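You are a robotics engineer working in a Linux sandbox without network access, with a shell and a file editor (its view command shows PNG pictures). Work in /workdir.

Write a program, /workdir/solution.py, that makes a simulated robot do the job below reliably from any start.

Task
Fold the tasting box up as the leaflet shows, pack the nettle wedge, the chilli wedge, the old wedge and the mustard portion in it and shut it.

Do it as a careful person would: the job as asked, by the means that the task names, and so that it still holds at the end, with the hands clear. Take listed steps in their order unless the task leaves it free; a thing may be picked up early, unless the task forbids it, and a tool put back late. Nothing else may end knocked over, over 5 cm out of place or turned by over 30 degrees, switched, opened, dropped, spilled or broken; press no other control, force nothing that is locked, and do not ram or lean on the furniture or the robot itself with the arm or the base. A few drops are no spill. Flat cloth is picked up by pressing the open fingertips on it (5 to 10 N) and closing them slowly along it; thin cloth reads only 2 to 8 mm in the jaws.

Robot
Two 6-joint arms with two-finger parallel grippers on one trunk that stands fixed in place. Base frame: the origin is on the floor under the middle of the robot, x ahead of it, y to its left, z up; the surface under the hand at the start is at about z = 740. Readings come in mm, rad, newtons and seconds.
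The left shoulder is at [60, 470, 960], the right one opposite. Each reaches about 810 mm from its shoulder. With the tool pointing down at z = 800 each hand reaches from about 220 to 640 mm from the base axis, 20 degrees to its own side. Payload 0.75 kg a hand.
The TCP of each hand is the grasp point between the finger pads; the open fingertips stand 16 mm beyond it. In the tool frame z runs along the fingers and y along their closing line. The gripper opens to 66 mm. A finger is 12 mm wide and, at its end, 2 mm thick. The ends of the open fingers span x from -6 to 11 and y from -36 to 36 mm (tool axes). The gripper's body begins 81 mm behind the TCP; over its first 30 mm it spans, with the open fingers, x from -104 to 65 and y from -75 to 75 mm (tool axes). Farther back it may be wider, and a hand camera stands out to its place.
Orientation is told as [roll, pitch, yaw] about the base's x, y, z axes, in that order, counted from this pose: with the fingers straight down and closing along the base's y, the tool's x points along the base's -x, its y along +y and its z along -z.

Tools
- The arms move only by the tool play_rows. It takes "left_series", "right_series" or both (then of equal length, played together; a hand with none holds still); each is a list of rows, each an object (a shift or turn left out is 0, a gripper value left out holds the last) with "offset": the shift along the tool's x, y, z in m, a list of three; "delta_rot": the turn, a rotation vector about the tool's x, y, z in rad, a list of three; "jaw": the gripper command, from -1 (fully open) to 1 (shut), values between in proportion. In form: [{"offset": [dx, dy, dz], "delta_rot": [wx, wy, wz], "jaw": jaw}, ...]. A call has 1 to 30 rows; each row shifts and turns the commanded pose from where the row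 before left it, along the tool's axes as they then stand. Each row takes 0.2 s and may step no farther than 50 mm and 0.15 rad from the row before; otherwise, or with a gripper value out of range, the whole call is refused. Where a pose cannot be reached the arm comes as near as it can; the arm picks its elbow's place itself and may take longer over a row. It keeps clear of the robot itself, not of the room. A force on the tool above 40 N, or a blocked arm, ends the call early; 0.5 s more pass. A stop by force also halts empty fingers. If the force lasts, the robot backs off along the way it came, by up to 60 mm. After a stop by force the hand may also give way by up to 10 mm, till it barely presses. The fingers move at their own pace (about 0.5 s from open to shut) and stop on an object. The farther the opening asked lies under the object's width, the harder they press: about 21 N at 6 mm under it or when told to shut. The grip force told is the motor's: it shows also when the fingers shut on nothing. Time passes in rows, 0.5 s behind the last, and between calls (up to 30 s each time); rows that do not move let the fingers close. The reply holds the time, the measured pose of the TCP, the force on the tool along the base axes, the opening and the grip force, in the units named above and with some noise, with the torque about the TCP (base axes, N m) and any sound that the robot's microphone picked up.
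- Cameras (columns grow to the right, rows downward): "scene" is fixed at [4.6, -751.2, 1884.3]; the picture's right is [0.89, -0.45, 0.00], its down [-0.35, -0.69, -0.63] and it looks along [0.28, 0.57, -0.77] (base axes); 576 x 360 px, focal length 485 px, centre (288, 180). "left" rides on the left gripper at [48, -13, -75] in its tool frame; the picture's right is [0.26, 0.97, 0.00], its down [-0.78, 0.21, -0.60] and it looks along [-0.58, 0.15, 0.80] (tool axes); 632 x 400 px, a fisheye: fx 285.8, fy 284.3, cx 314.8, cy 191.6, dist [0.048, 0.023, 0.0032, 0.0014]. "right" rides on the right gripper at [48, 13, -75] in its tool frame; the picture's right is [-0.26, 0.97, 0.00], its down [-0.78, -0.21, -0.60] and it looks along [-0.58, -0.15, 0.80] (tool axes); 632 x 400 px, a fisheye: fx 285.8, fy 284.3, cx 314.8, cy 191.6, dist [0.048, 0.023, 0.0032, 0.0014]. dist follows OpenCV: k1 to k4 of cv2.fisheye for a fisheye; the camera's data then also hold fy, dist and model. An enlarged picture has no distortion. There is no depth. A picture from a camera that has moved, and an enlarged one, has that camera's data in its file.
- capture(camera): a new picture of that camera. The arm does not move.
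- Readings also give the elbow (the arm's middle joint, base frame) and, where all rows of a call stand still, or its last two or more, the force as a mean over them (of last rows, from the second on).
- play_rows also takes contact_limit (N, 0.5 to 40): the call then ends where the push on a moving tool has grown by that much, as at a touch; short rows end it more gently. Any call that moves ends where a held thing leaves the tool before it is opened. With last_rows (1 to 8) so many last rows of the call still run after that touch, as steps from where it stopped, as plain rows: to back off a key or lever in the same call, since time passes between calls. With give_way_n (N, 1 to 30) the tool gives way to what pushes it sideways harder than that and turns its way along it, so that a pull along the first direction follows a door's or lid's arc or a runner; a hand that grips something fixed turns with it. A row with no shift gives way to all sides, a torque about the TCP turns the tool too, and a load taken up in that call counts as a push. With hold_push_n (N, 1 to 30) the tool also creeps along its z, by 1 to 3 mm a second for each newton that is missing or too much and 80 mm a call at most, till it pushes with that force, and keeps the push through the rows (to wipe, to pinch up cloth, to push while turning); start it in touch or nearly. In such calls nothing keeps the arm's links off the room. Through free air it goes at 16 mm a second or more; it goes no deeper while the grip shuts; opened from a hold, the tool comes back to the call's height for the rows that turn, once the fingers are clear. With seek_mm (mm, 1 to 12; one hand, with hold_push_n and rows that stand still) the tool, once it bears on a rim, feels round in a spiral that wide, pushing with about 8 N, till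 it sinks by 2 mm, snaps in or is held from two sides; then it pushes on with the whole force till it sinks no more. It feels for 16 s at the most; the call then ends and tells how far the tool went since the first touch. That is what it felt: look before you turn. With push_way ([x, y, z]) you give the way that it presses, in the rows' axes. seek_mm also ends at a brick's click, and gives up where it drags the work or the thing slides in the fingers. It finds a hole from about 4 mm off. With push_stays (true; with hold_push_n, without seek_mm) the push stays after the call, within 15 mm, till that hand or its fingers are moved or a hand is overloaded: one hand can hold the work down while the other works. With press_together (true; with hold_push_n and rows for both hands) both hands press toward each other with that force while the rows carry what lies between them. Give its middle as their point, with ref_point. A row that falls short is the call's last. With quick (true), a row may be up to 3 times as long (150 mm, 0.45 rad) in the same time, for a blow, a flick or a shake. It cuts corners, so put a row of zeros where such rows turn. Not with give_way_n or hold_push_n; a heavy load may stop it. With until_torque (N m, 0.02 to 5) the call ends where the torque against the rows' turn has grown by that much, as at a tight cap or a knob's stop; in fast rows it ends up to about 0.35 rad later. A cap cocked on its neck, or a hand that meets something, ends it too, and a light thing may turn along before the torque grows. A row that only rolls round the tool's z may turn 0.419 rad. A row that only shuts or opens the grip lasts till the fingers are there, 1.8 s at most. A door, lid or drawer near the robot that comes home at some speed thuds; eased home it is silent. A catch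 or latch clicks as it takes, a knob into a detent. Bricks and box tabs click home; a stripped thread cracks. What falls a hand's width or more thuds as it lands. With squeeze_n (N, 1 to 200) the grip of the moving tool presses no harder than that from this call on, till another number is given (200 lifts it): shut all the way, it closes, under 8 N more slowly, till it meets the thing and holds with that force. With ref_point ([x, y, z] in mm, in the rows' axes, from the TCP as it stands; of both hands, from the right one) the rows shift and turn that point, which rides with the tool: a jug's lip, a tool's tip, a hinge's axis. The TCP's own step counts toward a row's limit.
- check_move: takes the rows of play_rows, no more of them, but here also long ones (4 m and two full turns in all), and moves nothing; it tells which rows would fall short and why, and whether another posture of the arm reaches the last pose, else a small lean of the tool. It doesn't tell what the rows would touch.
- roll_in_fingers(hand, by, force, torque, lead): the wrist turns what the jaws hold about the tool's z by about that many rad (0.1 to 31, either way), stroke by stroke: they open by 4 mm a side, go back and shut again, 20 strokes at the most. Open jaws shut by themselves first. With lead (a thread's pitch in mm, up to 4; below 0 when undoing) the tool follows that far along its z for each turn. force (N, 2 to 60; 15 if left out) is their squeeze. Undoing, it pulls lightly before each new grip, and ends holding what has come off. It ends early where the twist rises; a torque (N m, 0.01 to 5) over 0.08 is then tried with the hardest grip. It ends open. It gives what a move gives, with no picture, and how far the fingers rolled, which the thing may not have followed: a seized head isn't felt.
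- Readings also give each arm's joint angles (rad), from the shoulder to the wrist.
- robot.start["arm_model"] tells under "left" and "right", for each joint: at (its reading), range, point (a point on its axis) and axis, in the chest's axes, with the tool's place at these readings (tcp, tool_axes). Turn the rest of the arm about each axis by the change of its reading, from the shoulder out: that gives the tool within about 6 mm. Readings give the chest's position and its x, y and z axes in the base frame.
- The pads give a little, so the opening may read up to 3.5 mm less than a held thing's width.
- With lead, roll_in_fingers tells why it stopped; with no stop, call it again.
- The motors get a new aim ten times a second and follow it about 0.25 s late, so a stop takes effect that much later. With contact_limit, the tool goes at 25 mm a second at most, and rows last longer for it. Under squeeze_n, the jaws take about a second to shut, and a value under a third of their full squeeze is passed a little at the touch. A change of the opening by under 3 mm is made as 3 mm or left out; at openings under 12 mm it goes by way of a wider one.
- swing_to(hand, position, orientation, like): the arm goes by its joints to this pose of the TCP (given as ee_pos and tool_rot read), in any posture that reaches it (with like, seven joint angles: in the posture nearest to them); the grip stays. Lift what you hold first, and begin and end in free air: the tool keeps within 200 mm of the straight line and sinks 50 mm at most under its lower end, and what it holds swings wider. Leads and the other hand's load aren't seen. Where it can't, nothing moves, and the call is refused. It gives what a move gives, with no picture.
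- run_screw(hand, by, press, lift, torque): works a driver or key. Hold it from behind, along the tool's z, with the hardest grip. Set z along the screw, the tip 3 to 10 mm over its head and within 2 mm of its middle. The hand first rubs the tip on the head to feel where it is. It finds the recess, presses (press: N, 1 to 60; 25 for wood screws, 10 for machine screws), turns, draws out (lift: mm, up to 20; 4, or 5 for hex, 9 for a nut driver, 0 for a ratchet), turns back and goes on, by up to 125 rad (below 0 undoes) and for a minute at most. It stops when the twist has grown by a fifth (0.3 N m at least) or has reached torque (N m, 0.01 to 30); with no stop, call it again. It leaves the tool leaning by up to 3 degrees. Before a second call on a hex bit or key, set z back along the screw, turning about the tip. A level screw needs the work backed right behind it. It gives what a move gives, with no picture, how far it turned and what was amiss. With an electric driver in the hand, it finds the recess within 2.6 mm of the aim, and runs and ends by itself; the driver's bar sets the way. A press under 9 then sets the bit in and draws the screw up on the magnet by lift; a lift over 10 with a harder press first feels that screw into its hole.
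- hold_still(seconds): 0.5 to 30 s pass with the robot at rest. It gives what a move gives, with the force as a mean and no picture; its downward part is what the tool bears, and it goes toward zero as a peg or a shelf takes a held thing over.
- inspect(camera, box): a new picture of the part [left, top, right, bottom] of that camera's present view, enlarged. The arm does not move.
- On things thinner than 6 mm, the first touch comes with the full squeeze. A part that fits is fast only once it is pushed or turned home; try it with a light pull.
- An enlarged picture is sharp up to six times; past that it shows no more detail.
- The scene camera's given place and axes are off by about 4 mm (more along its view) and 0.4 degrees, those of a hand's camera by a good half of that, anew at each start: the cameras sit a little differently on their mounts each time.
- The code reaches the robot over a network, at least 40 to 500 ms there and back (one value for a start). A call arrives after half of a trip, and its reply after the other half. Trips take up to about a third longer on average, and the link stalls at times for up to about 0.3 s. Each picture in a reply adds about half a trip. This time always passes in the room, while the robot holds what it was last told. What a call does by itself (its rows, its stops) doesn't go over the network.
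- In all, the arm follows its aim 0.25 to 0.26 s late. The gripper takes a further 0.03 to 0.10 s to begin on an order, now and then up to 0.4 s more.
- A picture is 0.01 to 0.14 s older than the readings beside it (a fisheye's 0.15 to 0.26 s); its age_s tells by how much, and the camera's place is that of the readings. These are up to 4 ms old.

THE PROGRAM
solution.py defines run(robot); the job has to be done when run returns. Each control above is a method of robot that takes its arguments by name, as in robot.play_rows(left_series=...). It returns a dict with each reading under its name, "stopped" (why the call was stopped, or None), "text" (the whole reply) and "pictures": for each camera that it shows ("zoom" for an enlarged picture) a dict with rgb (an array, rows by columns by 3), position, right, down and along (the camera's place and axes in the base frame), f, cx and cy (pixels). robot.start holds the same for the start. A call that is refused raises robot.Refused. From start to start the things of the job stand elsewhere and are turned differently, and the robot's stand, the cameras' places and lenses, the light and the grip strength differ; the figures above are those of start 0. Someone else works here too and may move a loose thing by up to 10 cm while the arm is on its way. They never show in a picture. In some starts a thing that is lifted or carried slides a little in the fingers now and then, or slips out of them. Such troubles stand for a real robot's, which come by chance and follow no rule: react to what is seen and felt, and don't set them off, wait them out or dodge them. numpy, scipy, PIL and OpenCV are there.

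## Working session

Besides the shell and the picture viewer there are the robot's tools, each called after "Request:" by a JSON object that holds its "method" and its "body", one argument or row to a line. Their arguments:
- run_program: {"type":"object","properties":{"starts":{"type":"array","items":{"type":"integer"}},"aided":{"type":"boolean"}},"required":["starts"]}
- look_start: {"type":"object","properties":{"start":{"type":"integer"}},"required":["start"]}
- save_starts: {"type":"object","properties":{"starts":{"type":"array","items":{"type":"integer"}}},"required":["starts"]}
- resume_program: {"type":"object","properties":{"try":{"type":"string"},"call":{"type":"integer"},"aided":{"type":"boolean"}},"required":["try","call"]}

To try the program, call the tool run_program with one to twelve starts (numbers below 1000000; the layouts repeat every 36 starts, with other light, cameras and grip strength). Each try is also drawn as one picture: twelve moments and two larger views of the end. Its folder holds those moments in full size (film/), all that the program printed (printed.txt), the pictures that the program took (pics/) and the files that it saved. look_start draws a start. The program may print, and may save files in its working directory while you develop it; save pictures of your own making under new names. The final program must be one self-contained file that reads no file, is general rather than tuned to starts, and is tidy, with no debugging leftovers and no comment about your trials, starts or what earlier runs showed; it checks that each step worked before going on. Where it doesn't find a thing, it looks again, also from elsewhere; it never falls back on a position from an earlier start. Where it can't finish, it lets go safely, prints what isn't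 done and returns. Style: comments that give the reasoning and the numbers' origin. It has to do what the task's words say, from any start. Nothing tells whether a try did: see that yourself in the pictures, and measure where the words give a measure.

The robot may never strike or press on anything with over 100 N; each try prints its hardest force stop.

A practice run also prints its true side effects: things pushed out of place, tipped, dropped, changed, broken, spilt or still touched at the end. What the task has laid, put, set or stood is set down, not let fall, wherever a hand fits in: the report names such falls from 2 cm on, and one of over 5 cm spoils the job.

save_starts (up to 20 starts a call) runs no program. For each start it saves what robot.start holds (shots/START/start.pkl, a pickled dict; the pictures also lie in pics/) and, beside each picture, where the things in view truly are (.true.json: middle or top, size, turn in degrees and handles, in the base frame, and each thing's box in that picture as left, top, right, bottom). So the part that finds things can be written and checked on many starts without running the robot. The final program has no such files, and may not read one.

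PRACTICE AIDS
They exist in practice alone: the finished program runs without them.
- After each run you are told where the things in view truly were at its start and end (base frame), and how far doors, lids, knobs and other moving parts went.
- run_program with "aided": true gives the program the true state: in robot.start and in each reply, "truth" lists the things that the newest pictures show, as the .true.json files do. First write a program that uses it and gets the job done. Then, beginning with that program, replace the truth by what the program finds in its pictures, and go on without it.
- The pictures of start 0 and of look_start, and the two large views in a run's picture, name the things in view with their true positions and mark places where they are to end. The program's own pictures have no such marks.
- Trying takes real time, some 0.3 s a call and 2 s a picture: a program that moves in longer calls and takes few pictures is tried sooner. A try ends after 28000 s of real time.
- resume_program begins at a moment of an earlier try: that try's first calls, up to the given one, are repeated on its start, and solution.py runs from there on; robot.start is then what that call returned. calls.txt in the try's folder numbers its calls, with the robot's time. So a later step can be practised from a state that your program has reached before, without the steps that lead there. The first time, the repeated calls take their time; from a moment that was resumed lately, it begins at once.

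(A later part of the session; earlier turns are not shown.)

```bash
cd /workdir; for s in 63 64 67; do echo "=== $s"; sed -n '/CHECKPOINT raised/,$p' runs/092_start$s/log.txt | cut -c1-220 | head -90; done
```

```text
=== 63
CHECKPOINT raised call 929
  lid 55 L [101.7  46.3] [1.9 1.6] R [-49.2  88.8] [-97.2  43.6] [-2.1 -1.3] box [391.0, 12.0] 0 BW=90 LID=53 FL=63
  felt 53 f3 L [ 73.1 151.6] [4.5 0.8] R [-50.5  90.5] [-98.5  45.4] [-1.3 -1. ] box [391.0, 14.0] 0 BW=90 LID=52 FL=75
  felt 58 f4 L [ 71.9 141.9] [-0.1  3.8] R [-48.8  84.8] [-98.5  41.5] [-3.8  2.6] box [388.0, 17.0] 0 BW=90 LID=58 FL=74
  felt 66 f3 L [ 76.3 120.1] [0.7 3.4] R [-45.7  77.5] [-98.5  38. ] [-3.4  1.6] box [388.0, 18.0] 0 BW=90 LID=69 FL=73
  felt 75 f3 L [81.  93.9] [2.2 4.3] R [-42.9  69.9] [-98.9  35.2] [-8.4  4.3] box [390.0, 19.0] 0 BW=88 LID=80 FL=73
  felt 83 f3 L [80.3 71. ] [-0.2  4.5] R [-40.5  62.9] [-98.5  31.6] [-4.9  2. ] box [390.0, 19.0] 0 BW=90 LID=85 FL=50
  left off L [142.9 121.5] [-3.6 -4.1] R [-40.2  62.9] [-98.2  31.6] [-4.2  2. ] box [390.0, 19.0] 0 BW=90 LID=82 FL=58
  down 6 L [143.  121.8] [-2.9 -3.6] R [-38.1  59. ] [-96.7  28.9] [-7.8 11.6] box [391.0, 21.0] 0 BW=91 LID=86 FL=43
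  down 8 L [141.4 121.9] [-2.9 -2.2] R [-39.9  58.5] [-98.5  28.5] [-7.2 12.2] box [391.0, 21.0] 0 BW=91 LID=86 FL=40
  down 10 L [141.8 122.1] [-1.5 -3.8] R [-39.7  58.3] [-98.5  28.5] [-8.8 15.4] box [391.0, 21.0] 0 BW=91 LID=86 FL=36
  down 12 L [141.8 122.1] [-2.4 -3.6] R [-39.8  58.2] [-98.7  28.6] [-7.3 18. ] box [391.0, 21.0] 0 BW=91 LID=87 FL=33
  down 14 L [141.9 122.2] [-1.9 -2.6] R [-39.8  57.9] [-98.7  28.4] [-2.3 20.4] box [391.0, 21.0] 0 BW=91 LID=87 FL=30
  down 16 L [142.  122.2] [-2.2 -3.2] R [-39.7  57.9] [-98.5  28.1] [-3.9 20.8] box [391.0, 21.0] 0 BW=91 LID=87 FL=27
  held L [142.3 122.7] [-0.6 -2.1] R [-39.7  57.3] [-98.5  27.5] [-0.2 19.4] box [391.0, 21.0] 0 BW=91 LID=88 FL=17
  off L [142.5 123. ] [-0.4 -1.9] R [-72.  118.8] [-130.8   88.9] [ 4.5 -2.6] box [391.0, 21.0] 0 BW=69 LID=56 FL=17?
SEE 956 [391.4  19.3   0.1] n263 fS=92(90) fBE=97(90) nS=90(89) nBE=84(88) FW=105(90) fW=92(91) nW=108(92) FL=36(38) BW=51(54) LID=58(56) box [391.0, 21.0, 741.0] 0 t0 nS
SEE 965 [389.4   2.8  -0.1] n280 fS=92(90) fBE=90(90) nS=89(89) nBE=84(88) FW=107(90) fW=92(91) nW=107(92) FL=37(38) BW=50(53) LID=58(55) box [388.0, 4.0, 741.0] 0 t0 nS=
  lid 55 L [101.   45.6] [2.1 2. ] R [-49.5  83. ] [-98.   38.4] [-1.2 -3.1] box [388.0, 6.0] 0 BW=88 LID=62 FL=38
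  felt 57 f3 L [ 83.5 134.5] [3.3 2.2] R [-49.9  85.8] [-98.5  41.3] [-1.3 -3.6] box [389.0, 9.0] 0 BW=86 LID=66 FL=51
  felt 65 f5 L [ 78.9 123.3] [5.4 3. ] R [-46.5  78.3] [-98.5  37.8] [-6.6  2.9] box [388.0, 9.0] 0 BW=85 LID=71 FL=57
  felt 75 f3 L [69.5 96.2] [0.6 3. ] R [-42.8  70.4] [-98.5  35.2] [-4.   1.9] box [388.0, 10.0] 0 BW=89 LID=78 FL=52
  felt 85 f3 L [75.3 69.8] [-1.4  2.9] R [-40.5  60.9] [-98.5  29.7] [-5.3  1.7] box [389.0, 12.0] 0 BW=90 LID=85 FL=48
  left off L [138.1 120. ] [-2.8 -3.4] R [-40.2  60.8] [-98.2  29.6] [-4.8  2.2] box [389.0, 12.0] 0 BW=90 LID=84 FL=42
  down 6 L [138.  120.1] [-2.1 -3.9] R [-36.2  57.9] [-94.8  27.7] [-7.6 13.3] box [391.0, 16.0] 0 BW=90 LID=87 FL=28
  down 8 L [134.3 120.2] [-1.9 -3.1] R [-38.   57.7] [-96.7  27.7] [-7.8 12.5] box [392.0, 18.0] 0 BW=90 LID=87 FL=27
  down 10 L [132.6 120.2] [-1.5 -3.2] R [-39.5  57.5] [-98.3  27.7] [-8.4 15.8] box [392.0, 18.0] 0 BW=90 LID=87 FL=25
  down 12 L [132.5 120.1] [-2.6 -2.1] R [-39.4  57.5] [-98.2  27.6] [-6.1 16.7] box [393.0, 18.0] 0 BW=90 LID=88 FL=22
  down 14 L [132.2 120.2] [-1.8 -3.1] R [-39.9  57.2] [-98.6  27.4] [-2.5 18.8] box [393.0, 18.0] 0 BW=90 LID=88 FL=19
  down 16 L [132.2 120.4] [-2.4 -2.9] R [-39.8  57.1] [-98.6  27.3] [-6.8 21.6] box [393.0, 18.0] 0 BW=90 LID=88 FL=14
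  held L [132.9 121. ] [-1.3 -2.2] R [-39.6  56.8] [-98.5  27.2] [-6.  22.3] box [393.0, 19.0] 0 BW=90 LID=88 FL=7
  off L [133.  121.2] [-0.9 -3.3] R [-70.3 116.3] [-129.1   86.6] [ 4.7 -3.4] box [393.0, 19.0] 0 BW=70 LID=56 FL=7?
SEE 993 [393.3  18.1   0.2] n288 fS=92(90) fBE=87(90) nS=90(89) nBE=84(88) FW=107(90) fW=90(91) nW=109(92) FL=22(26) BW=50(53) LID=58(56) box [393.0, 19.0, 741.0] 0 t0 nS
SEE 1002 [390.6   4.5   0.4] n281 fS=92(90) fBE=89(90) nS=90(89) nBE=85(88) FW=107(90) fW=90(91) nW=109(92) FL=22(26) BW=50(52) LID=58(56) box [391.0, 6.0, 741.0] 0 t0 nS=
  lid 55 L [100.6  46.7] [2.8 3.2] R [-50.2  83.6] [-98.8  39.1] [-0.7 -2.3] box [391.0, 7.0] 0 BW=88 LID=62 FL=27
  felt 56 f3 L [ 79.6 138.6] [4.  2.6] R [-50.   86.6] [-98.5  42. ] [-0.3 -3.3] box [391.0, 11.0] 0 BW=85 LID=68 FL=30
  felt 65 f5 L [ 70.7 128.5] [-0.9  3.4] R [-46.6  78.1] [-98.5  37.5] [-4.4  1.8] box [390.0, 14.0] 0 BW=86 LID=71 FL=31
  felt 74 f3 L [70.6 98.2] [-0.9  2.2] R [-42.8  71.2] [-98.5  36. ] [-4.9  1.4] box [390.0, 14.0] 0 BW=90 LID=76 FL=31
  felt 83 f3 L [75.4 72.2] [-1.2  3. ] R [-40.6  62.8] [-98.5  31.3] [-4.8  2. ] box [391.0, 16.0] 0 BW=90 LID=84 FL=31
  left off L [136.9 122.5] [-2.8 -4.6] R [-40.3  62.8] [-98.2  31.3] [-3.9  1.8] box [391.0, 16.0] 0 BW=90 LID=82 FL=31
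  down 6 L [137.1 122.5] [-2.2 -3. ] R [-37.2  57.6] [-95.9  27.8] [-6.5 10.6] box [393.0, 18.0] 0 BW=90 LID=87 FL=24
  down 8 L [134.6 122.5] [-2.2 -2.9] R [-38.5  57.5] [-97.3  27.7] [-8.7 12.9] box [393.0, 20.0] 0 BW=90 LID=88 FL=19
  down 10 L [133.8 122.5] [-2.7 -3.5] R [-39.7  57.4] [-98.5  27.6] [-5.2 13. ] box [393.0, 20.0] 0 BW=90 LID=88 FL=18
  down 12 L [133.9 122.5] [-2.7 -3.5] R [-39.7  57.1] [-98.5  27.5] [-4.6 17.9] box [393.0, 20.0] 0 BW=90 LID=88 FL=11
  down 14 L [134.  122.5] [-1.8 -2.9] R [-39.7  57. ] [-98.5  27.4] [-1.9 18.2] box [393.0, 20.0] 0 BW=90 LID=88 FL=8
  down 16 L [134.1 122.6] [-1.9 -2. ] R [-39.7  57. ] [-98.5  27.4] [-4.3 20.8] box [394.0, 20.0] 0 BW=90 LID=88 FL=8
  held L [134.6 123.2] [-1.3 -2. ] R [-39.5  57. ] [-98.3  27.2] [-3.8 21.2] box [394.0, 20.0] 0 BW=90 LID=88 FL=8
  off L [134.7 123.4] [-1.2 -1.9] R [-72.1 116.2] [-130.9   86.5] [ 4.3 -1.8] box [394.0, 20.0] 0 BW=70 LID=56 FL=8?
SEE 1030 [394.4  17.2   0.2] n267 fS=92(90) fBE=91(90) nS=90(89) nBE=86(88) FW=104(90) fW=92(91) nW=109(91) FL=23(26) BW=53(54) LID=57(56) box [394.0, 20.0, 741.0] 0 t0 nS
SEE 1039 [392.    0.2   0.1] n292 fS=91(90) fBE=91(90) nS=90(89) nBE=86(88) FW=106(90) fW=91(91) nW=111(91) FL=22(26) BW=49(51) LID=56(54) box [392.0, 2.0, 741.0] 0 t0 nS=
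  lid 55 L [100.9  45.8] [4.3 1.7] R [-50.6  84.1] [-99.1  39.5] [-1.8 -3.1] box [393.0, 3.0] 0 BW=87 LID=62 FL=27
  felt 56 f3 L [ 79.8 139.3] [2.4 2.2] R [-50.   86.2] [-98.5  41.6] [-0.7 -3.4] box [393.0, 6.0] 0 BW=85 LID=68 FL=31
  felt 65 f4 L [ 74.1 124.1] [0.5 3.1] R [-46.6  78.4] [-98.5  37.8] [-4.3  1.9] box [392.0, 7.0] 0 BW=86 LID=73 FL=32
  felt 74 f3 L [70.1 95.2] [0.1 2. ] R [-43.   70.3] [-98.5  34.8] [-3.2  1. ] box [392.0, 7.0] 0 BW=88 LID=79 FL=32
  felt 85 f3 L [77.5 67.1] [-0.7  3.2] R [-40.4  60.5] [-98.5  29.4] [-5.3  1.3] box [392.0, 7.0] 0 BW=90 LID=86 FL=32
  left off L [140. 116.] [-2.4 -3.5] R [-40.2  60.4] [-98.3  29.3] [-4.9  2.2] box [392.0, 7.0] 0 BW=90 LID=85 FL=31
  down 6 L [140.5 116.3] [-2.7 -3.2] R [-38.1  57.4] [-96.7  27.3] [-8.  11.7] box [394.0, 9.0] 0 BW=90 LID=88 FL=20
  down 8 L [138.8 116.4] [-3.6 -3.7] R [-39.8  57.2] [-98.5  27.3] [-8.4 13. ] box [394.0, 9.0] 0 BW=90 LID=88 FL=18
  down 10 L [138.9 116.4] [-2.9 -2.1] R [-39.7  57.1] [-98.5  27.4] [-4.5 15.9] box [394.0, 9.0] 0 BW=90 LID=88 FL=15
  down 12 L [138.9 116.5] [-1.7 -2.7] R [-39.7  57. ] [-98.5  27.3] [-5.6 17.7] box [394.0, 9.0] 0 BW=90 LID=88 FL=10
  down 14 L [139.  116.5] [-2.6 -3.9] R [-39.7  56.9] [-98.5  27.2] [-6.6 21.2] box [394.0, 9.0] 0 BW=90 LID=88 FL=8
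  down 16 L [139.1 116.5] [-2.2 -3. ] R [-39.5  56.9] [-98.4  27.3] [-5.4 22.1] box [394.0, 10.0] 0 BW=90 LID=88 FL=8
  held L [139.8 117.3] [-1.1 -3. ] R [-39.3  56.9] [-98.2  27.2] [-5.9 21.8] box [394.0, 10.0] 0 BW=90 LID=88 FL=8
  off L [139.9 117.6] [-1.8 -2.8] R [-71.6 115.6] [-130.5   85.9] [ 4.7 -2.8] box [395.0, 10.0] 0 BW=70 LID=56 FL=8?
SEE 1066 [395.1   9.1   0.5] n284 fS=92(90) fBE=88(90) nS=90(89) nBE=86(88) FW=107(90) fW=89(91) nW=115(91) FL=25(26) BW=51(53) LID=58(56) box [395.0, 10.0, 741.0] 0 t0 nS
^^^^^^^^^^^^^^^^^^^^^^^^^^^^
               [{"back": 88, "lid": 92, "flap": 88}, {"back": 82, "lid": 58, "flap": 45},
               ^^^^^^^^^^^^^^^^^^^^^^^^^^^^^^^^^^^^^^^^^^^^^^^^^^^^^^^^^^^^^^^^^^^^^^^^^^
                {"back": 50, "lid": 52, "flap": 45}, {"back": 25, "lid": 0}],
                ^^^^^^^^^^^^^^^^^^^^^^^^^^^^^^^^^^^^^^^^^^^^^^^^^^^^^^^^^^^^^
               back=(15, 90), lid=(-6, 96), flap=(0, 100))
               ^^^^^^^^^^^^^^^^^^^^^^^^^^^^^^^^^^^^^^^^^^^
  File "solution.py", line 1939, in until
    raise Trouble(failure)
<run_path>.Trouble: the lid would not stay shut

Not done: shut the lid (the lid would not stay shut).
END None 1072 box [395.0, 10.0, 741.0] 0 t0 nS=89? fS=90? nFE=90? fFE=90? nBE=88 fBE=90 FW=90 WT=84 IW=95 BW=53 LID=56 nW=91 fW=91 FL=26
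=== 64
CHECKPOINT raised call 943
  lid 55 L [99.1 45.2] [3.  1.1] R [-50.2  88.5] [-98.5  43.7] [-2.6 -1.6] box [395.0, 5.0] 0 LID=54 BW=91 FL=65
  felt 53 f3 L [ 73.5 150.9] [4.  1.5] R [-50.2  90. ] [-98.5  45.2] [-1.5 -1.1] box [395.0, 7.0] 0 LID=53 BW=90 FL=70
  felt 58 f4 L [ 71.6 139. ] [0.7 3.5] R [-48.3  85.7] [-98.5  43.1] [-5.5  3.3] box [394.0, 9.0] 0 LID=58 BW=90 FL=79
  felt 64 f3 L [ 76.9 122.3] [1.8 4.4] R [-46.  80.] [-98.5  40.2] [-5.6  2.8] box [394.0, 10.0] 0 LID=65 BW=90 FL=84
  felt 70 f3 L [ 79.2 100.2] [6.9 5.7] R [-44.9  73.9] [-100.3   38.3] [-9.   3.4] box [395.0, 10.0] 0 LID=78 BW=86 FL=82
  felt 75 f3 L [77.9 95. ] [ 9.8 17.9] R [-45.9  68.9] [-103.3   36.5] [-9.4  4. ] box [397.0, 7.0] 0 LID=80 BW=86 FL=79
  felt 76 f3 L [83.1 82.8] [10.7 18.2] R [-45.8  68. ] [-103.9   37.1] [-14.1   9.9] box [399.0, 6.0] 0 LID=81 BW=86 FL=75
  felt 76 f5 L [83.  82.6] [15.2 22.9] R [-45.9  67.9] [-104.2   37.1] [-13.6  15.1] box [399.0, 6.0] 0 LID=81 BW=86 FL=75
  felt 76 f8 L [83.  82.5] [15.4 24. ] R [-45.9  67.9] [-104.2   37.1] [-10.   15.9] box [399.0, 6.0] 0 LID=81 BW=86 FL=74
  felt 82 f11 L [87.6 67. ] [7.1 6.3] R [-45.9  62.6] [-104.5   32.3] [-4.8  7.5] box [400.0, 5.0] 0 LID=86 BW=87 FL=60
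  left off L [148.7 118. ] [-2.6 -3. ] R [-41.3  60.4] [-99.9  30.2] [-2.1  6.4] box [395.0, 8.0] 0 LID=84 BW=90 FL=55
  down 6 L [148.8 118. ] [-1.8 -3.8] R [-38.8  58.7] [-97.6  29.1] [-8.  11.2] box [396.0, 10.0] 0 LID=86 BW=90 FL=43
  down 8 L [148.1 118. ] [-2.1 -2.8] R [-38.8  58.7] [-97.6  28.9] [-7.5 13. ] box [397.0, 11.0] 0 LID=86 BW=90 FL=41
  down 10 L [147.3 118.1] [-2.9 -3.5] R [-39.6  58.5] [-98.4  28.7] [-7.6 12.4] box [397.0, 11.0] 0 LID=86 BW=90 FL=39
  down 12 L [147.3 118.1] [-2.5 -3.7] R [-39.7  58.1] [-98.6  28.6] [-5.3 15.1] box [397.0, 11.0] 0 LID=87 BW=90 FL=36
  down 14 L [147.3 118.1] [-2.8 -3.8] R [-39.8  57.8] [-98.7  28.3] [-4.6 16.3] box [397.0, 11.0] 0 LID=87 BW=90 FL=34
  down 16 L [147.2 118. ] [-2.3 -3.3] R [-39.9  57.6] [-98.8  28.1] [-2.9 18.9] box [397.0, 11.0] 0 LID=87 BW=90 FL=32
  held L [147.9 118.6] [-1.9 -2.2] R [-39.6  57. ] [-98.5  27.5] [-2.7 18.4] box [397.0, 11.0] 0 LID=88 BW=90 FL=22
  off L [148.1 118.8] [-1.  -3.4] R [-72.3 119.3] [-131.4   90.1] [ 4.9 -1.5] box [397.0, 12.0] 0 LID=56 BW=69 FL=22?
SEE 974 [396.1  14.9   0.3] n309 fS=90(90) fBE=97(90) nS=90(89) nBE=97(88) FW=97(90) fW=94(91) nW=94(92) FL=38(43) BW=52(53) LID=58(56) box [397.0, 12.0, 741.0] 0 t0 nS
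  lid 55 L [99.8 45.8] [3.4 2.2] R [-50.5  85.5] [-99.1  41. ] [-1.8 -3.4] box [399.0, 12.0] 0 LID=59 BW=89 FL=43
  felt 55 f3 L [ 78.4 144.7] [2.3 0.9] R [-49.9  87.7] [-98.5  43.2] [-0.6 -3.1] box [399.0, 15.0] 0 LID=62 BW=86 FL=52
  felt 61 f4 L [ 75.3 130.9] [1.3 3.1] R [-47.1  82.4] [-98.5  41.2] [-4.9  2.8] box [398.0, 17.0] 0 LID=69 BW=85 FL=55
  felt 68 f3 L [ 76.3 110.1] [5.2 5.4] R [-44.3  76.5] [-98.6  39.1] [-7.5  3.1] box [399.0, 15.0] 0 LID=77 BW=86 FL=55
  felt 74 f3 L [78.9 88.1] [7.2 4.3] R [-44.9  69.9] [-101.6   36.3] [-9.8  2.5] box [400.0, 12.0] 0 LID=83 BW=87 FL=55
  felt 82 f3 L [80.8 69.7] [2.2 3.9] R [-44.   62.9] [-102.4   32.3] [-6.8  1.3] box [402.0, 10.0] 0 LID=88 BW=87 FL=44
  left off L [142.7 121.3] [-3.2 -2.9] R [-40.1  63. ] [-98.4  32.3] [-5.5  2.2] box [401.0, 13.0] 0 LID=83 BW=90 FL=43
  down 6 L [143.  121.4] [-3.2 -2.4] R [-38.3  58.3] [-97.1  28.5] [-6.6  9.1] box [401.0, 14.0] 0 LID=87 BW=90 FL=35
  down 8 L [141.7 121.4] [-2.2 -3.2] R [-39.6  58.2] [-98.5  28.6] [-7.2 10.6] box [401.0, 14.0] 0 LID=87 BW=90 FL=34
  down 10 L [141.7 121.4] [-2.8 -3.6] R [-39.5  57.9] [-98.5  28.6] [-6.1 13.3] box [401.0, 14.0] 0 LID=87 BW=90 FL=30
  down 12 L [141.8 121.5] [-2.4 -3.3] R [-39.5  57.7] [-98.5  28.4] [-4.7 15.5] box [401.0, 14.0] 0 LID=87 BW=90 FL=27
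  down 14 L [141.9 121.5] [-2.6 -2.6] R [-39.4  57.2] [-98.5  27.9] [-3.4 19.3] box [401.0, 14.0] 0 LID=87 BW=90 FL=23
  down 16 L [141.8 121.5] [-2.3 -2.6] R [-39.6  57.1] [-98.6  27.8] [-4.8 18.8] box [401.0, 15.0] 0 LID=88 BW=90 FL=21
  held L [142.4 122.4] [-1.5 -2.1] R [-39.2  56.6] [-98.2  27.3] [-4.1 19. ] box [401.0, 15.0] 0 LID=88 BW=90 FL=10
  off L [142.5 122.6] [-1.5 -2.6] R [-71.6 119.4] [-130.8   90.3] [ 5.4 -1.7] box [402.0, 15.0] 0 LID=56 BW=69 FL=10?
SEE 1000 [400.7  18.9  -0.8] n344 fS=91(90) fBE=96(90) nS=90(89) nBE=97(88) FW=107(90) fW=92(90) nW=92(90) FL=30(31) BW=52(53) LID=58(56) box [402.0, 15.0, 741.0] -1 t0 n
SEE 1009 [391.3   5.4   0.5] n329 fS=91(90) fBE=95(90) nS=91(89) nBE=96(88) FW=108(90) fW=91(90) nW=92(90) FL=28(31) BW=50(52) LID=58(55) box [392.0, 1.0, 741.0] 0 t0 nS=
  lid 55 L [100.7  44.6] [2.5 0.4] R [-50.3  85.2] [-98.9  40.7] [-1.3 -3.4] box [393.0, 3.0] 0 LID=60 BW=88 FL=31
  felt 56 f3 L [ 78.4 144.6] [1.7 2.4] R [-49.9  86.6] [-98.5  42.1] [-2.1 -2.6] box [393.0, 5.0] 0 LID=64 BW=86 FL=38
  felt 62 f4 L [ 73.8 128.1] [-0.2  3.2] R [-46.7  81.4] [-98.5  40.7] [-5.8  2.2] box [393.0, 7.0] 0 LID=71 BW=85 FL=40
  felt 69 f3 L [ 76.1 105.8] [6.9 4.7] R [-44.7  74.9] [-99.5  38.4] [-7.9  3.1] box [394.0, 5.0] 0 LID=78 BW=86 FL=40
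  felt 77 f3 L [79.  84.2] [5.7 3.9] R [-44.7  67.6] [-101.9   34.8] [-8.7  2.4] box [396.0, 2.0] 0 LID=84 BW=87 FL=40
  felt 85 f3 L [80.9 63.7] [3.  5.4] R [-44.   60.6] [-102.6   30.4] [-6.9  2.2] box [397.0, 1.0] 0 LID=90 BW=87 FL=24
  left off L [142.5 114.9] [-2.4 -3.1] R [-40.1  60.6] [-98.7  30.4] [-4.5  0.8] box [395.0, 4.0] 0 LID=86 BW=89 FL=31
  down 6 L [142.7 114.9] [-2.2 -3.2] R [-38.3  57.4] [-97.3  27.9] [-8.2 10.7] box [396.0, 5.0] 0 LID=87 BW=90 FL=27
  down 8 L [141.6 114.9] [-3.2 -3.4] R [-39.3  57.3] [-98.3  28. ] [-7.7 11.6] box [396.0, 5.0] 0 LID=87 BW=90 FL=25
  down 10 L [141.4 115. ] [-2.5 -3.7] R [-38.8  57.3] [-97.7  27.8] [-5.9 10.4] box [396.0, 5.0] 0 LID=87 BW=90 FL=24
  down 12 L [140.8 115. ] [-2.8 -2.7] R [-39.6  57.1] [-98.5  27.6] [-5.3 14.3] box [396.0, 5.0] 0 LID=88 BW=90 FL=22
  down 14 L [140.7 115. ] [-3.1 -3.3] R [-39.6  56.7] [-98.6  27.4] [-4.6 17.6] box [396.0, 5.0] 0 LID=88 BW=90 FL=15
  down 16 L [140.8 115.1] [-1.6 -3.4] R [-39.8  56.5] [-98.8  27.3] [-5.5 19.5] box [396.0, 5.0] 0 LID=88 BW=90 FL=13
  held L [141.8 115.7] [-1.3 -2.7] R [-39.7  56.2] [-98.7  27. ] [-5.1 19. ] box [396.0, 5.0] 0 LID=88 BW=90 FL=6
  off L [141.9 115.9] [-0.9 -2.5] R [-71.5 118.9] [-130.6   89.8] [ 4.2 -3. ] box [397.0, 6.0] 0 LID=56 BW=69 FL=6?
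SEE 1034 [395.3   9.2  -0.8] n343 fS=90(90) fBE=95(90) nS=90(89) nBE=95(88) FW=107(90) fW=91(90) nW=92(90) FL=25(26) BW=52(53) LID=58(56) box [397.0, 6.0, 741.0] -1 t0 nS
  lid 55 L [101.7  45.1] [3.1 1.9] R [-50.5  86. ] [-99.2  41.5] [-1.9 -3.2] box [399.0, 8.0] 0 LID=62 BW=86 FL=26
  felt 55 f3 L [ 76.8 145.5] [1.6 2.6] R [-49.8  88.2] [-98.5  43.7] [-1. -3.] box [399.0, 11.0] 0 LID=66 BW=84 FL=30
  felt 61 f4 L [ 72.3 131.1] [-0.7  3. ] R [-47.3  83. ] [-98.5  41.5] [-5.1  0.9] box [398.0, 12.0] 0 LID=70 BW=86 FL=30
  felt 67 f3 L [ 75.9 111. ] [2.8 4. ] R [-44.5  77.6] [-98.5  39.8] [-6.8  1.6] box [399.0, 12.0] 0 LID=76 BW=86 FL=30
  felt 73 f3 L [78.3 91.3] [5.7 4.7] R [-44.5  71. ] [-101.1   37.1] [-8.8  1.8] box [401.0, 9.0] 0 LID=82 BW=87 FL=30
  felt 80 f3 L [81.1 71.2] [0.  2.6] R [-42.8  64.8] [-100.8   33.7] [-5.9  1.3] box [402.0, 8.0] 0 LID=88 BW=88 FL=30
  left off L [142.1 122.1] [-1.7 -3.4] R [-40.6  65. ] [-98.7  33.9] [-4.6  1. ] box [401.0, 9.0] 0 LID=81 BW=90 FL=30
  down 6 L [142.3 122.1] [-2.5 -4. ] R [-39.5  57.4] [-98.6  28.2] [-7.6  9.6] box [401.0, 9.0] 0 LID=87 BW=90 FL=26
  down 8 L [142.4 122.1] [-2.5 -3.2] R [-38.6  57.3] [-97.6  27.9] [-2.3 10.7] box [402.0, 10.0] 0 LID=87 BW=90 FL=24
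  down 10 L [141.6 122.2] [-3.2 -3. ] R [-39.5  57.1] [-98.6  27.9] [-5.6 11.4] box [402.0, 10.0] 0 LID=88 BW=90 FL=22
  down 12 L [141.7 122.2] [-3.  -3.7] R [-39.4  57. ] [-98.5  27.8] [-2.9 12.2] box [402.0, 10.0] 0 LID=88 BW=90 FL=19
  down 14 L [141.7 122.2] [-1.8 -2.4] R [-39.6  56.7] [-98.7  27.5] [-3.8 14.2] box [402.0, 10.0] 0 LID=88 BW=90 FL=14
  down 16 L [141.8 122.2] [-3.  -2.9] R [-39.4  56.4] [-98.3  27. ] [-0.8 17.4] box [402.0, 10.0] 0 LID=88 BW=90 FL=11
  held L [142.2 122.9] [-1.9 -1.8] R [-39.5  56.1] [-98.5  26.6] [-0.8 17.9] box [402.0, 10.0] 0 LID=88 BW=90 FL=5
  off L [142.4 123.1] [-1.7 -2.9] R [-71.9 119.6] [-130.9   90.3] [ 4.5 -2.6] box [402.0, 11.0] 0 LID=59 BW=82 FL=25
SEE 1059 [400.8  14.9  -2. ] n351 fS=90(90) fBE=95(90) nS=90(89) nBE=96(89) FW=107(90) fW=90(89) nW=92(90) FL=21(25) BW=48(50) LID=56(54) box [402.0, 11.0, 741.0] -2 t0 n
^^^^^^^^^^^^^^^^^^^^^^^^^^^^
               [{"back": 88, "lid": 92, "flap": 88}, {"back": 82, "lid": 58, "flap": 45},
               ^^^^^^^^^^^^^^^^^^^^^^^^^^^^^^^^^^^^^^^^^^^^^^^^^^^^^^^^^^^^^^^^^^^^^^^^^^
                {"back": 50, "lid": 52, "flap": 45}, {"back": 25, "lid": 0}],
                ^^^^^^^^^^^^^^^^^^^^^^^^^^^^^^^^^^^^^^^^^^^^^^^^^^^^^^^^^^^^^
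               back=(15, 90), lid=(-6, 96), flap=(0, 100))
               ^^^^^^^^^^^^^^^^^^^^^^^^^^^^^^^^^^^^^^^^^^^
  File "solution.py", line 1939, in until
    raise Trouble(failure)
<run_path>.Trouble: the lid would not stay shut

Not done: shut the lid (the lid would not stay shut).
END None 1065 box [402.0, 11.0, 741.0] -2 t0 nS=89? fS=90? nFE=90? fFE=90? nBE=88 fBE=90 FW=90 WT=88 IW=91 BW=50 LID=54 nW=90 fW=89 FL=25
=== 67
CHECKPOINT raised call 875
  lid 55 L [99.7 45.6] [1.9 1.5] R [-51.5  88.7] [-99.4  44. ] [-2.7 -1.1] box [396.0, 8.0] 0 LID=53 FL=62 BW=91
  felt 52 f3 L [ 71.3 153.4] [2.6 1.4] R [-50.6  90.5] [-98.5  45.8] [-1.3 -1. ] box [396.0, 10.0] 0 LID=52 FL=75 BW=91
  felt 58 f4 L [ 72.8 140.4] [-0.5  2.9] R [-49.   85.3] [-98.5  42.3] [-4.8  3.1] box [395.0, 11.0] 0 LID=58 FL=74 BW=91
  felt 65 f3 L [ 76.9 120.5] [3.1 4.4] R [-46.   79.3] [-98.5  39.6] [-5.6  3.9] box [395.0, 13.0] 0 LID=69 FL=73 BW=89
  felt 72 f3 L [79.5 98. ] [3.9 4.3] R [-46.1  71.7] [-101.6   36.5] [-7.7  3. ] box [397.0, 12.0] 0 LID=79 FL=77 BW=86
  felt 76 f3 L [79.8 90.6] [12.1 19.5] R [-46.2  67.7] [-103.3   36. ] [-11.3   6.9] box [400.0, 10.0] 0 LID=81 FL=76 BW=86
  felt 76 f3 L [78.7 89.8] [17.3 31.6] R [-47.   67.5] [-104.6   37. ] [-16.9  13.6] box [403.0, 9.0] 0 LID=81 FL=75 BW=86
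  felt 76 f6 L [78.8 89.7] [19.  29.3] R [-47.1  67.5] [-104.6   37.2] [-9.3 16.4] box [403.0, 9.0] 0 LID=81 FL=75 BW=86
  felt 76 f9 L [78.9 89.6] [16.5 27.9] R [-47.   67.4] [-104.7   37. ] [-13.   16.5] box [403.0, 9.0] 0 LID=81 FL=74 BW=86
  felt 86 f11 L [84.  66.4] [3.2 4.5] R [-45.4  59.4] [-104.1   29.3] [-4.5  7.2] box [401.0, 8.0] 0 LID=88 FL=42 BW=88
  left off L [145.9 115.9] [-2.7 -3. ] R [-44.7  58.7] [-103.4   28.6] [-4.4  7.7] box [400.0, 8.0] 0 LID=87 FL=41 BW=89
  down 6 L [146.1 115.8] [-1.7 -4. ] R [-41.2  58.4] [-100.    28.5] [-8.3 11.5] box [401.0, 11.0] 0 LID=86 FL=41 BW=90
  down 8 L [146.2 115.9] [-2.  -3.3] R [-40.3  58.4] [-99.   28.6] [-4.1 12.9] box [401.0, 12.0] 0 LID=86 FL=40 BW=90
  down 10 L [146.3 115.9] [-2.1 -3.4] R [-40.3  58.2] [-99.2  28.4] [-3.5 14.5] box [401.0, 12.0] 0 LID=86 FL=37 BW=90
  down 12 L [146.4 116. ] [-2.4 -3.8] R [-40.2  58.2] [-99.1  28.4] [-3.5 16.5] box [401.0, 12.0] 0 LID=86 FL=36 BW=90
  down 14 L [146.4 116. ] [-3.9 -3.8] R [-40.3  57.9] [-99.3  28.2] [-2.5 16.6] box [401.0, 12.0] 0 LID=87 FL=33 BW=90
  down 16 L [146.5 116.2] [-2.4 -2.7] R [-40.2  57.6] [-99.2  27.9] [-3.5 19.8] box [401.0, 12.0] 0 LID=87 FL=31 BW=90
  held L [147.  116.8] [-0.7 -2.3] R [-40.   56.6] [-99.   26.9] [-2.2 19.8] box [401.0, 12.0] 0 LID=88 FL=17 BW=90
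  off L [147.1 116.9] [-1.6 -2. ] R [-72.6 115.5] [-131.3   86.5] [ 3.8 -2.9] box [402.0, 13.0] 0 LID=56 FL=17? BW=70
SEE 907 [396.8  12.9  -1. ] n349 fS=91(90) fBE=90(89) nS=91(90) nBE=88(90) FW=106(90) fW=93(92) nW=114(91) FL=35(39) BW=51(53) LID=57(56) box [402.0, 13.0, 741.0] -1 t0 n
  lid 55 L [99.3 45.9] [2.6 2.7] R [-51.8  84.9] [-100.3   40.4] [-0.9 -3.8] box [403.0, 12.0] 0 LID=60 FL=39 BW=88
  felt 55 f3 L [ 77.8 143.3] [3.  2.8] R [-50.1  87.4] [-98.5  42.8] [-0.4 -3.4] box [403.0, 17.0] 0 LID=65 FL=50 BW=85
  felt 62 f4 L [ 76.1 131.3] [2.2 3.2] R [-47.2  81.6] [-98.5  40.7] [-5.   2.8] box [403.0, 17.0] 0 LID=68 FL=65 BW=84
  felt 69 f3 L [ 77.4 107.7] [7.4 4.4] R [-46.8  74.7] [-101.5   37.6] [-7.8  3.6] box [403.0, 13.0] 0 LID=77 FL=60 BW=86
  felt 76 f3 L [80.3 84.5] [8.  3.7] R [-46.5  68.1] [-103.5   34.8] [-10.1   5.3] box [405.0, 10.0] 0 LID=83 FL=60 BW=87
  felt 84 f3 L [81.4 66.5] [3.9 5.7] R [-46.2  61.1] [-104.7   30.9] [-8.4  4.2] box [406.0, 8.0] 0 LID=89 FL=38 BW=87
  left off L [141.6 118.2] [-2.2 -3.2] R [-42.3  60.8] [-100.7   30.5] [-5.6  1.7] box [404.0, 11.0] 0 LID=86 FL=39 BW=89
  down 6 L [141.8 118.6] [-2.3 -3.4] R [-40.   57.6] [-98.8  27.9] [-7.9 10.6] box [405.0, 13.0] 0 LID=87 FL=32 BW=90
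  down 8 L [141.9 118.6] [-2.4 -3.3] R [-40.   57.5] [-98.8  27.8] [-4.4 10.8] box [405.0, 13.0] 0 LID=87 FL=30 BW=90
  down 10 L [142.  118.7] [-3.3 -3.8] R [-39.9  57.2] [-98.9  27.6] [-3.3 14.8] box [405.0, 13.0] 0 LID=87 FL=26 BW=90
  down 12 L [142.  118.7] [-2.4 -3.7] R [-39.9  57. ] [-98.8  27.4] [-0.6 16. ] box [405.0, 13.0] 0 LID=87 FL=24 BW=90
  down 14 L [142.1 118.7] [-2.3 -3.1] R [-40.  57.] [-99.   27.4] [-3.7 16.9] box [405.0, 13.0] 0 LID=88 FL=22 BW=90
  down 16 L [141.9 118.9] [-1.8 -2.9] R [-40.1  56.8] [-99.1  27.3] [-4.3 18.8] box [405.0, 13.0] 0 LID=88 FL=20 BW=90
  held L [142.7 119.5] [-1.1 -2.2] R [-40.   56.4] [-99.1  27. ] [-0.6 17.9] box [405.0, 13.0] 0 LID=88 FL=11 BW=90
  off L [142.8 119.7] [-1.1 -3.1] R [-71.3 116.8] [-130.2   87.9] [ 3.4 -2.5] box [405.0, 13.0] 0 LID=56 FL=11? BW=70
SEE 934 [399.4  13.1  -1.1] n358 fS=90(90) fBE=90(89) nS=91(90) nBE=85(90) FW=105(90) fW=91(90) nW=115(90) FL=33(32) BW=52(53) LID=57(56) box [405.0, 13.0, 741.0] -2 t0 n
  lid 55 L [98.6 45.6] [2.7 1.4] R [-52.1  84.9] [-100.2   40.4] [-1.7 -3.2] box [406.0, 12.0] 0 LID=59 FL=32 BW=89
  felt 56 f3 L [ 78.5 143.1] [1.  2.5] R [-50.1  86.6] [-98.6  42.1] [-1.1 -3.1] box [406.0, 16.0] 0 LID=65 FL=40 BW=86
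  felt 63 f4 L [ 75.3 127.8] [2.4 3.3] R [-46.7  80.8] [-98.5  40.3] [-6.7  3.5] box [406.0, 16.0] 0 LID=71 FL=46 BW=85
  felt 70 f3 L [ 68.8 103.4] [-0.3  2.2] R [-43.9  74.2] [-98.5  38.1] [-5.1  2.6] box [405.0, 16.0] 0 LID=78 FL=46 BW=86
  felt 79 f3 L [74.1 81.6] [-0.8  2.5] R [-41.7  66.3] [-98.5  33.8] [-4.4  1.6] box [405.0, 16.0] 0 LID=84 FL=46 BW=88
  left off L [134.5 131.8] [-3.  -2.8] R [-41.3  66.5] [-98.2  33.9] [-4.4  1.8] box [405.0, 16.0] 0 LID=82 FL=46 BW=87
  down 6 L [134.7 131.8] [-2.5 -3.9] R [-37.2  57.6] [-96.   27.7] [-7.1 12.3] box [406.0, 17.0] 0 LID=87 FL=28 BW=90
  down 8 L [132.3 131.8] [-2.3 -3.2] R [-38.6  56.9] [-97.4  27.3] [-8.2 12.6] box [407.0, 18.0] 0 LID=87 FL=25 BW=90
  down 10 L [131.3 131.9] [-2.4 -3.1] R [-39.5  56.7] [-98.3  27.2] [-9.  15.1] box [407.0, 18.0] 0 LID=88 FL=22 BW=90
  down 12 L [131.2 131.9] [-2.3 -3.2] R [-39.6  56.5] [-98.7  27.2] [-6.1 16.5] box [407.0, 18.0] 0 LID=88 FL=17 BW=90
  down 14 L [131.2 132. ] [-2.1 -2.7] R [-39.5  56.3] [-98.6  27. ] [-4.8 18.8] box [407.0, 18.0] 0 LID=88 FL=14 BW=90
  down 16 L [131.5 131.9] [-1.9 -3.1] R [-39.5  56.2] [-98.7  26.9] [-3.8 20.2] box [407.0, 18.0] 0 LID=88 FL=11 BW=90
  held L [131.9 132.8] [-1.6 -1.1] R [-39.3  56.2] [-98.4  26.9] [-3.1 21.2] box [407.0, 18.0] 0 LID=88 FL=6 BW=90
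  off L [132. 133.] [-0.3 -1.4] R [-71.8 116.7] [-130.4   87.6] [ 4.6 -2.6] box [407.0, 19.0] 0 LID=56 FL=6? BW=69
SEE 959 [401.9  19.2  -0.6] n359 fS=91(90) fBE=89(89) nS=91(90) nBE=84(90) FW=106(90) fW=91(90) nW=112(90) FL=25(26) BW=51(53) LID=58(56) box [407.0, 19.0, 741.0] -1 t0 n
SEE 968 [392.3   3.9   0.3] n343 fS=90(90) fBE=89(89) nS=91(90) nBE=85(90) FW=107(90) fW=91(90) nW=111(90) FL=24(26) BW=51(53) LID=57(56) box [398.0, 3.0, 741.0] 0 t0 nS=
  lid 55 L [98.3 45.2] [2.1 1.8] R [-52.2  85.4] [-100.5   41.1] [-3.  -2.5] box [398.0, 3.0] 0 LID=59 FL=26 BW=89
  felt 55 f3 L [ 76.  144.2] [1.1 2.1] R [-50.5  87.3] [-99.1  42.9] [-0.7 -3.7] box [398.0, 7.0] 0 LID=66 FL=30 BW=86
  felt 62 f4 L [ 71.5 130.2] [1.  2.8] R [-47.3  81.7] [-98.5  40.7] [-5.2  1.6] box [397.0, 8.0] 0 LID=71 FL=30 BW=86
  felt 69 f3 L [ 75.4 107.8] [4.5 5.1] R [-45.6  74.8] [-100.    37.8] [-6.5  3.1] box [399.0, 6.0] 0 LID=78 FL=30 BW=86
  felt 77 f3 L [78.9 82.5] [4.8 3.5] R [-45.4  67.7] [-102.5   34.8] [-8.2  3. ] box [401.0, 3.0] 0 LID=85 FL=30 BW=87
  felt 85 f3 L [78.9 65.2] [0.6 4.2] R [-42.7  60.1] [-101.    30.2] [-4.4  2.5] box [401.0, 3.0] 0 LID=88 FL=29 BW=90
  left off L [138.7 116. ] [-1.6 -2.3] R [-42.3  60.1] [-100.6   30.2] [-5.   2.4] box [401.0, 3.0] 0 LID=85 FL=28 BW=90
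  down 6 L [139. 116.] [-3.  -4.1] R [-40.  57.] [-98.8  27.4] [-7.1 10.5] box [402.0, 5.0] 0 LID=87 FL=23 BW=90
  down 8 L [139.1 116.1] [-1.9 -3.9] R [-39.9  56.9] [-98.8  27.5] [-6.2 12.8] box [402.0, 5.0] 0 LID=88 FL=20 BW=90
  down 10 L [139. 116.] [-2.9 -4. ] R [-39.8  56.8] [-98.7  27.4] [-2.9 13. ] box [402.0, 5.0] 0 LID=88 FL=18 BW=90
  down 12 L [139.1 116.1] [-2.5 -3.5] R [-39.8  56.6] [-98.9  27.2] [-2.9 14.9] box [402.0, 5.0] 0 LID=88 FL=15 BW=90
  down 14 L [139.1 116.1] [-3.1 -3.4] R [-39.8  56.4] [-98.9  27. ] [-2.1 17.9] box [402.0, 5.0] 0 LID=88 FL=12 BW=90
  down 16 L [139.2 116.2] [-2.4 -3.4] R [-39.8  56.2] [-98.9  26.8] [-0.2 19.7] box [402.0, 5.0] 0 LID=88 FL=8 BW=90
  held L [140.1 116.9] [-1.6 -2. ] R [-39.7  56.2] [-98.8  26.7] [ 0.5 19.8] box [402.0, 5.0] 0 LID=88 FL=7 BW=90
  off L [140.2 117.1] [-1.3 -2.2] R [-72.7 116.4] [-131.5   87.5] [ 5.  -2.9] box [402.0, 6.0] 0 LID=56 FL=7? BW=69
SEE 995 [397.2   6.2  -0.5] n350 fS=91(90) fBE=89(89) nS=91(90) nBE=85(89) FW=106(90) fW=90(90) nW=114(90) FL=24(26) BW=51(53) LID=58(56) box [402.0, 6.0, 741.0] -1 t0 nS
^^^^^^^^^^^^^^^^^^^^^^^^^^^^
               [{"back": 88, "lid": 92, "flap": 88}, {"back": 82, "lid": 58, "flap": 45},
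               ^^^^^^^^^^^^^^^^^^^^^^^^^^^^^^^^^^^^^^^^^^^^^^^^^^^^^^^^^^^^^^^^^^^^^^^^^^
                {"back": 50, "lid": 52, "flap": 45}, {"back": 25, "lid": 0}],
                ^^^^^^^^^^^^^^^^^^^^^^^^^^^^^^^^^^^^^^^^^^^^^^^^^^^^^^^^^^^^^
               back=(15, 90), lid=(-6, 96), flap=(0, 100))
               ^^^^^^^^^^^^^^^^^^^^^^^^^^^^^^^^^^^^^^^^^^^
  File "solution.py", line 1939, in until
    raise Trouble(failure)
<run_path>.Trouble: the lid would not stay shut

Not done: shut the lid (the lid would not stay shut).
END None 1001 box [402.0, 6.0, 741.0] -1 t0 nS=90? fS=90? nFE=90? fFE=90? nBE=89 fBE=89 FW=90 WT=85 IW=94 BW=53 LID=56 nW=90 fW=90 FL=26
```

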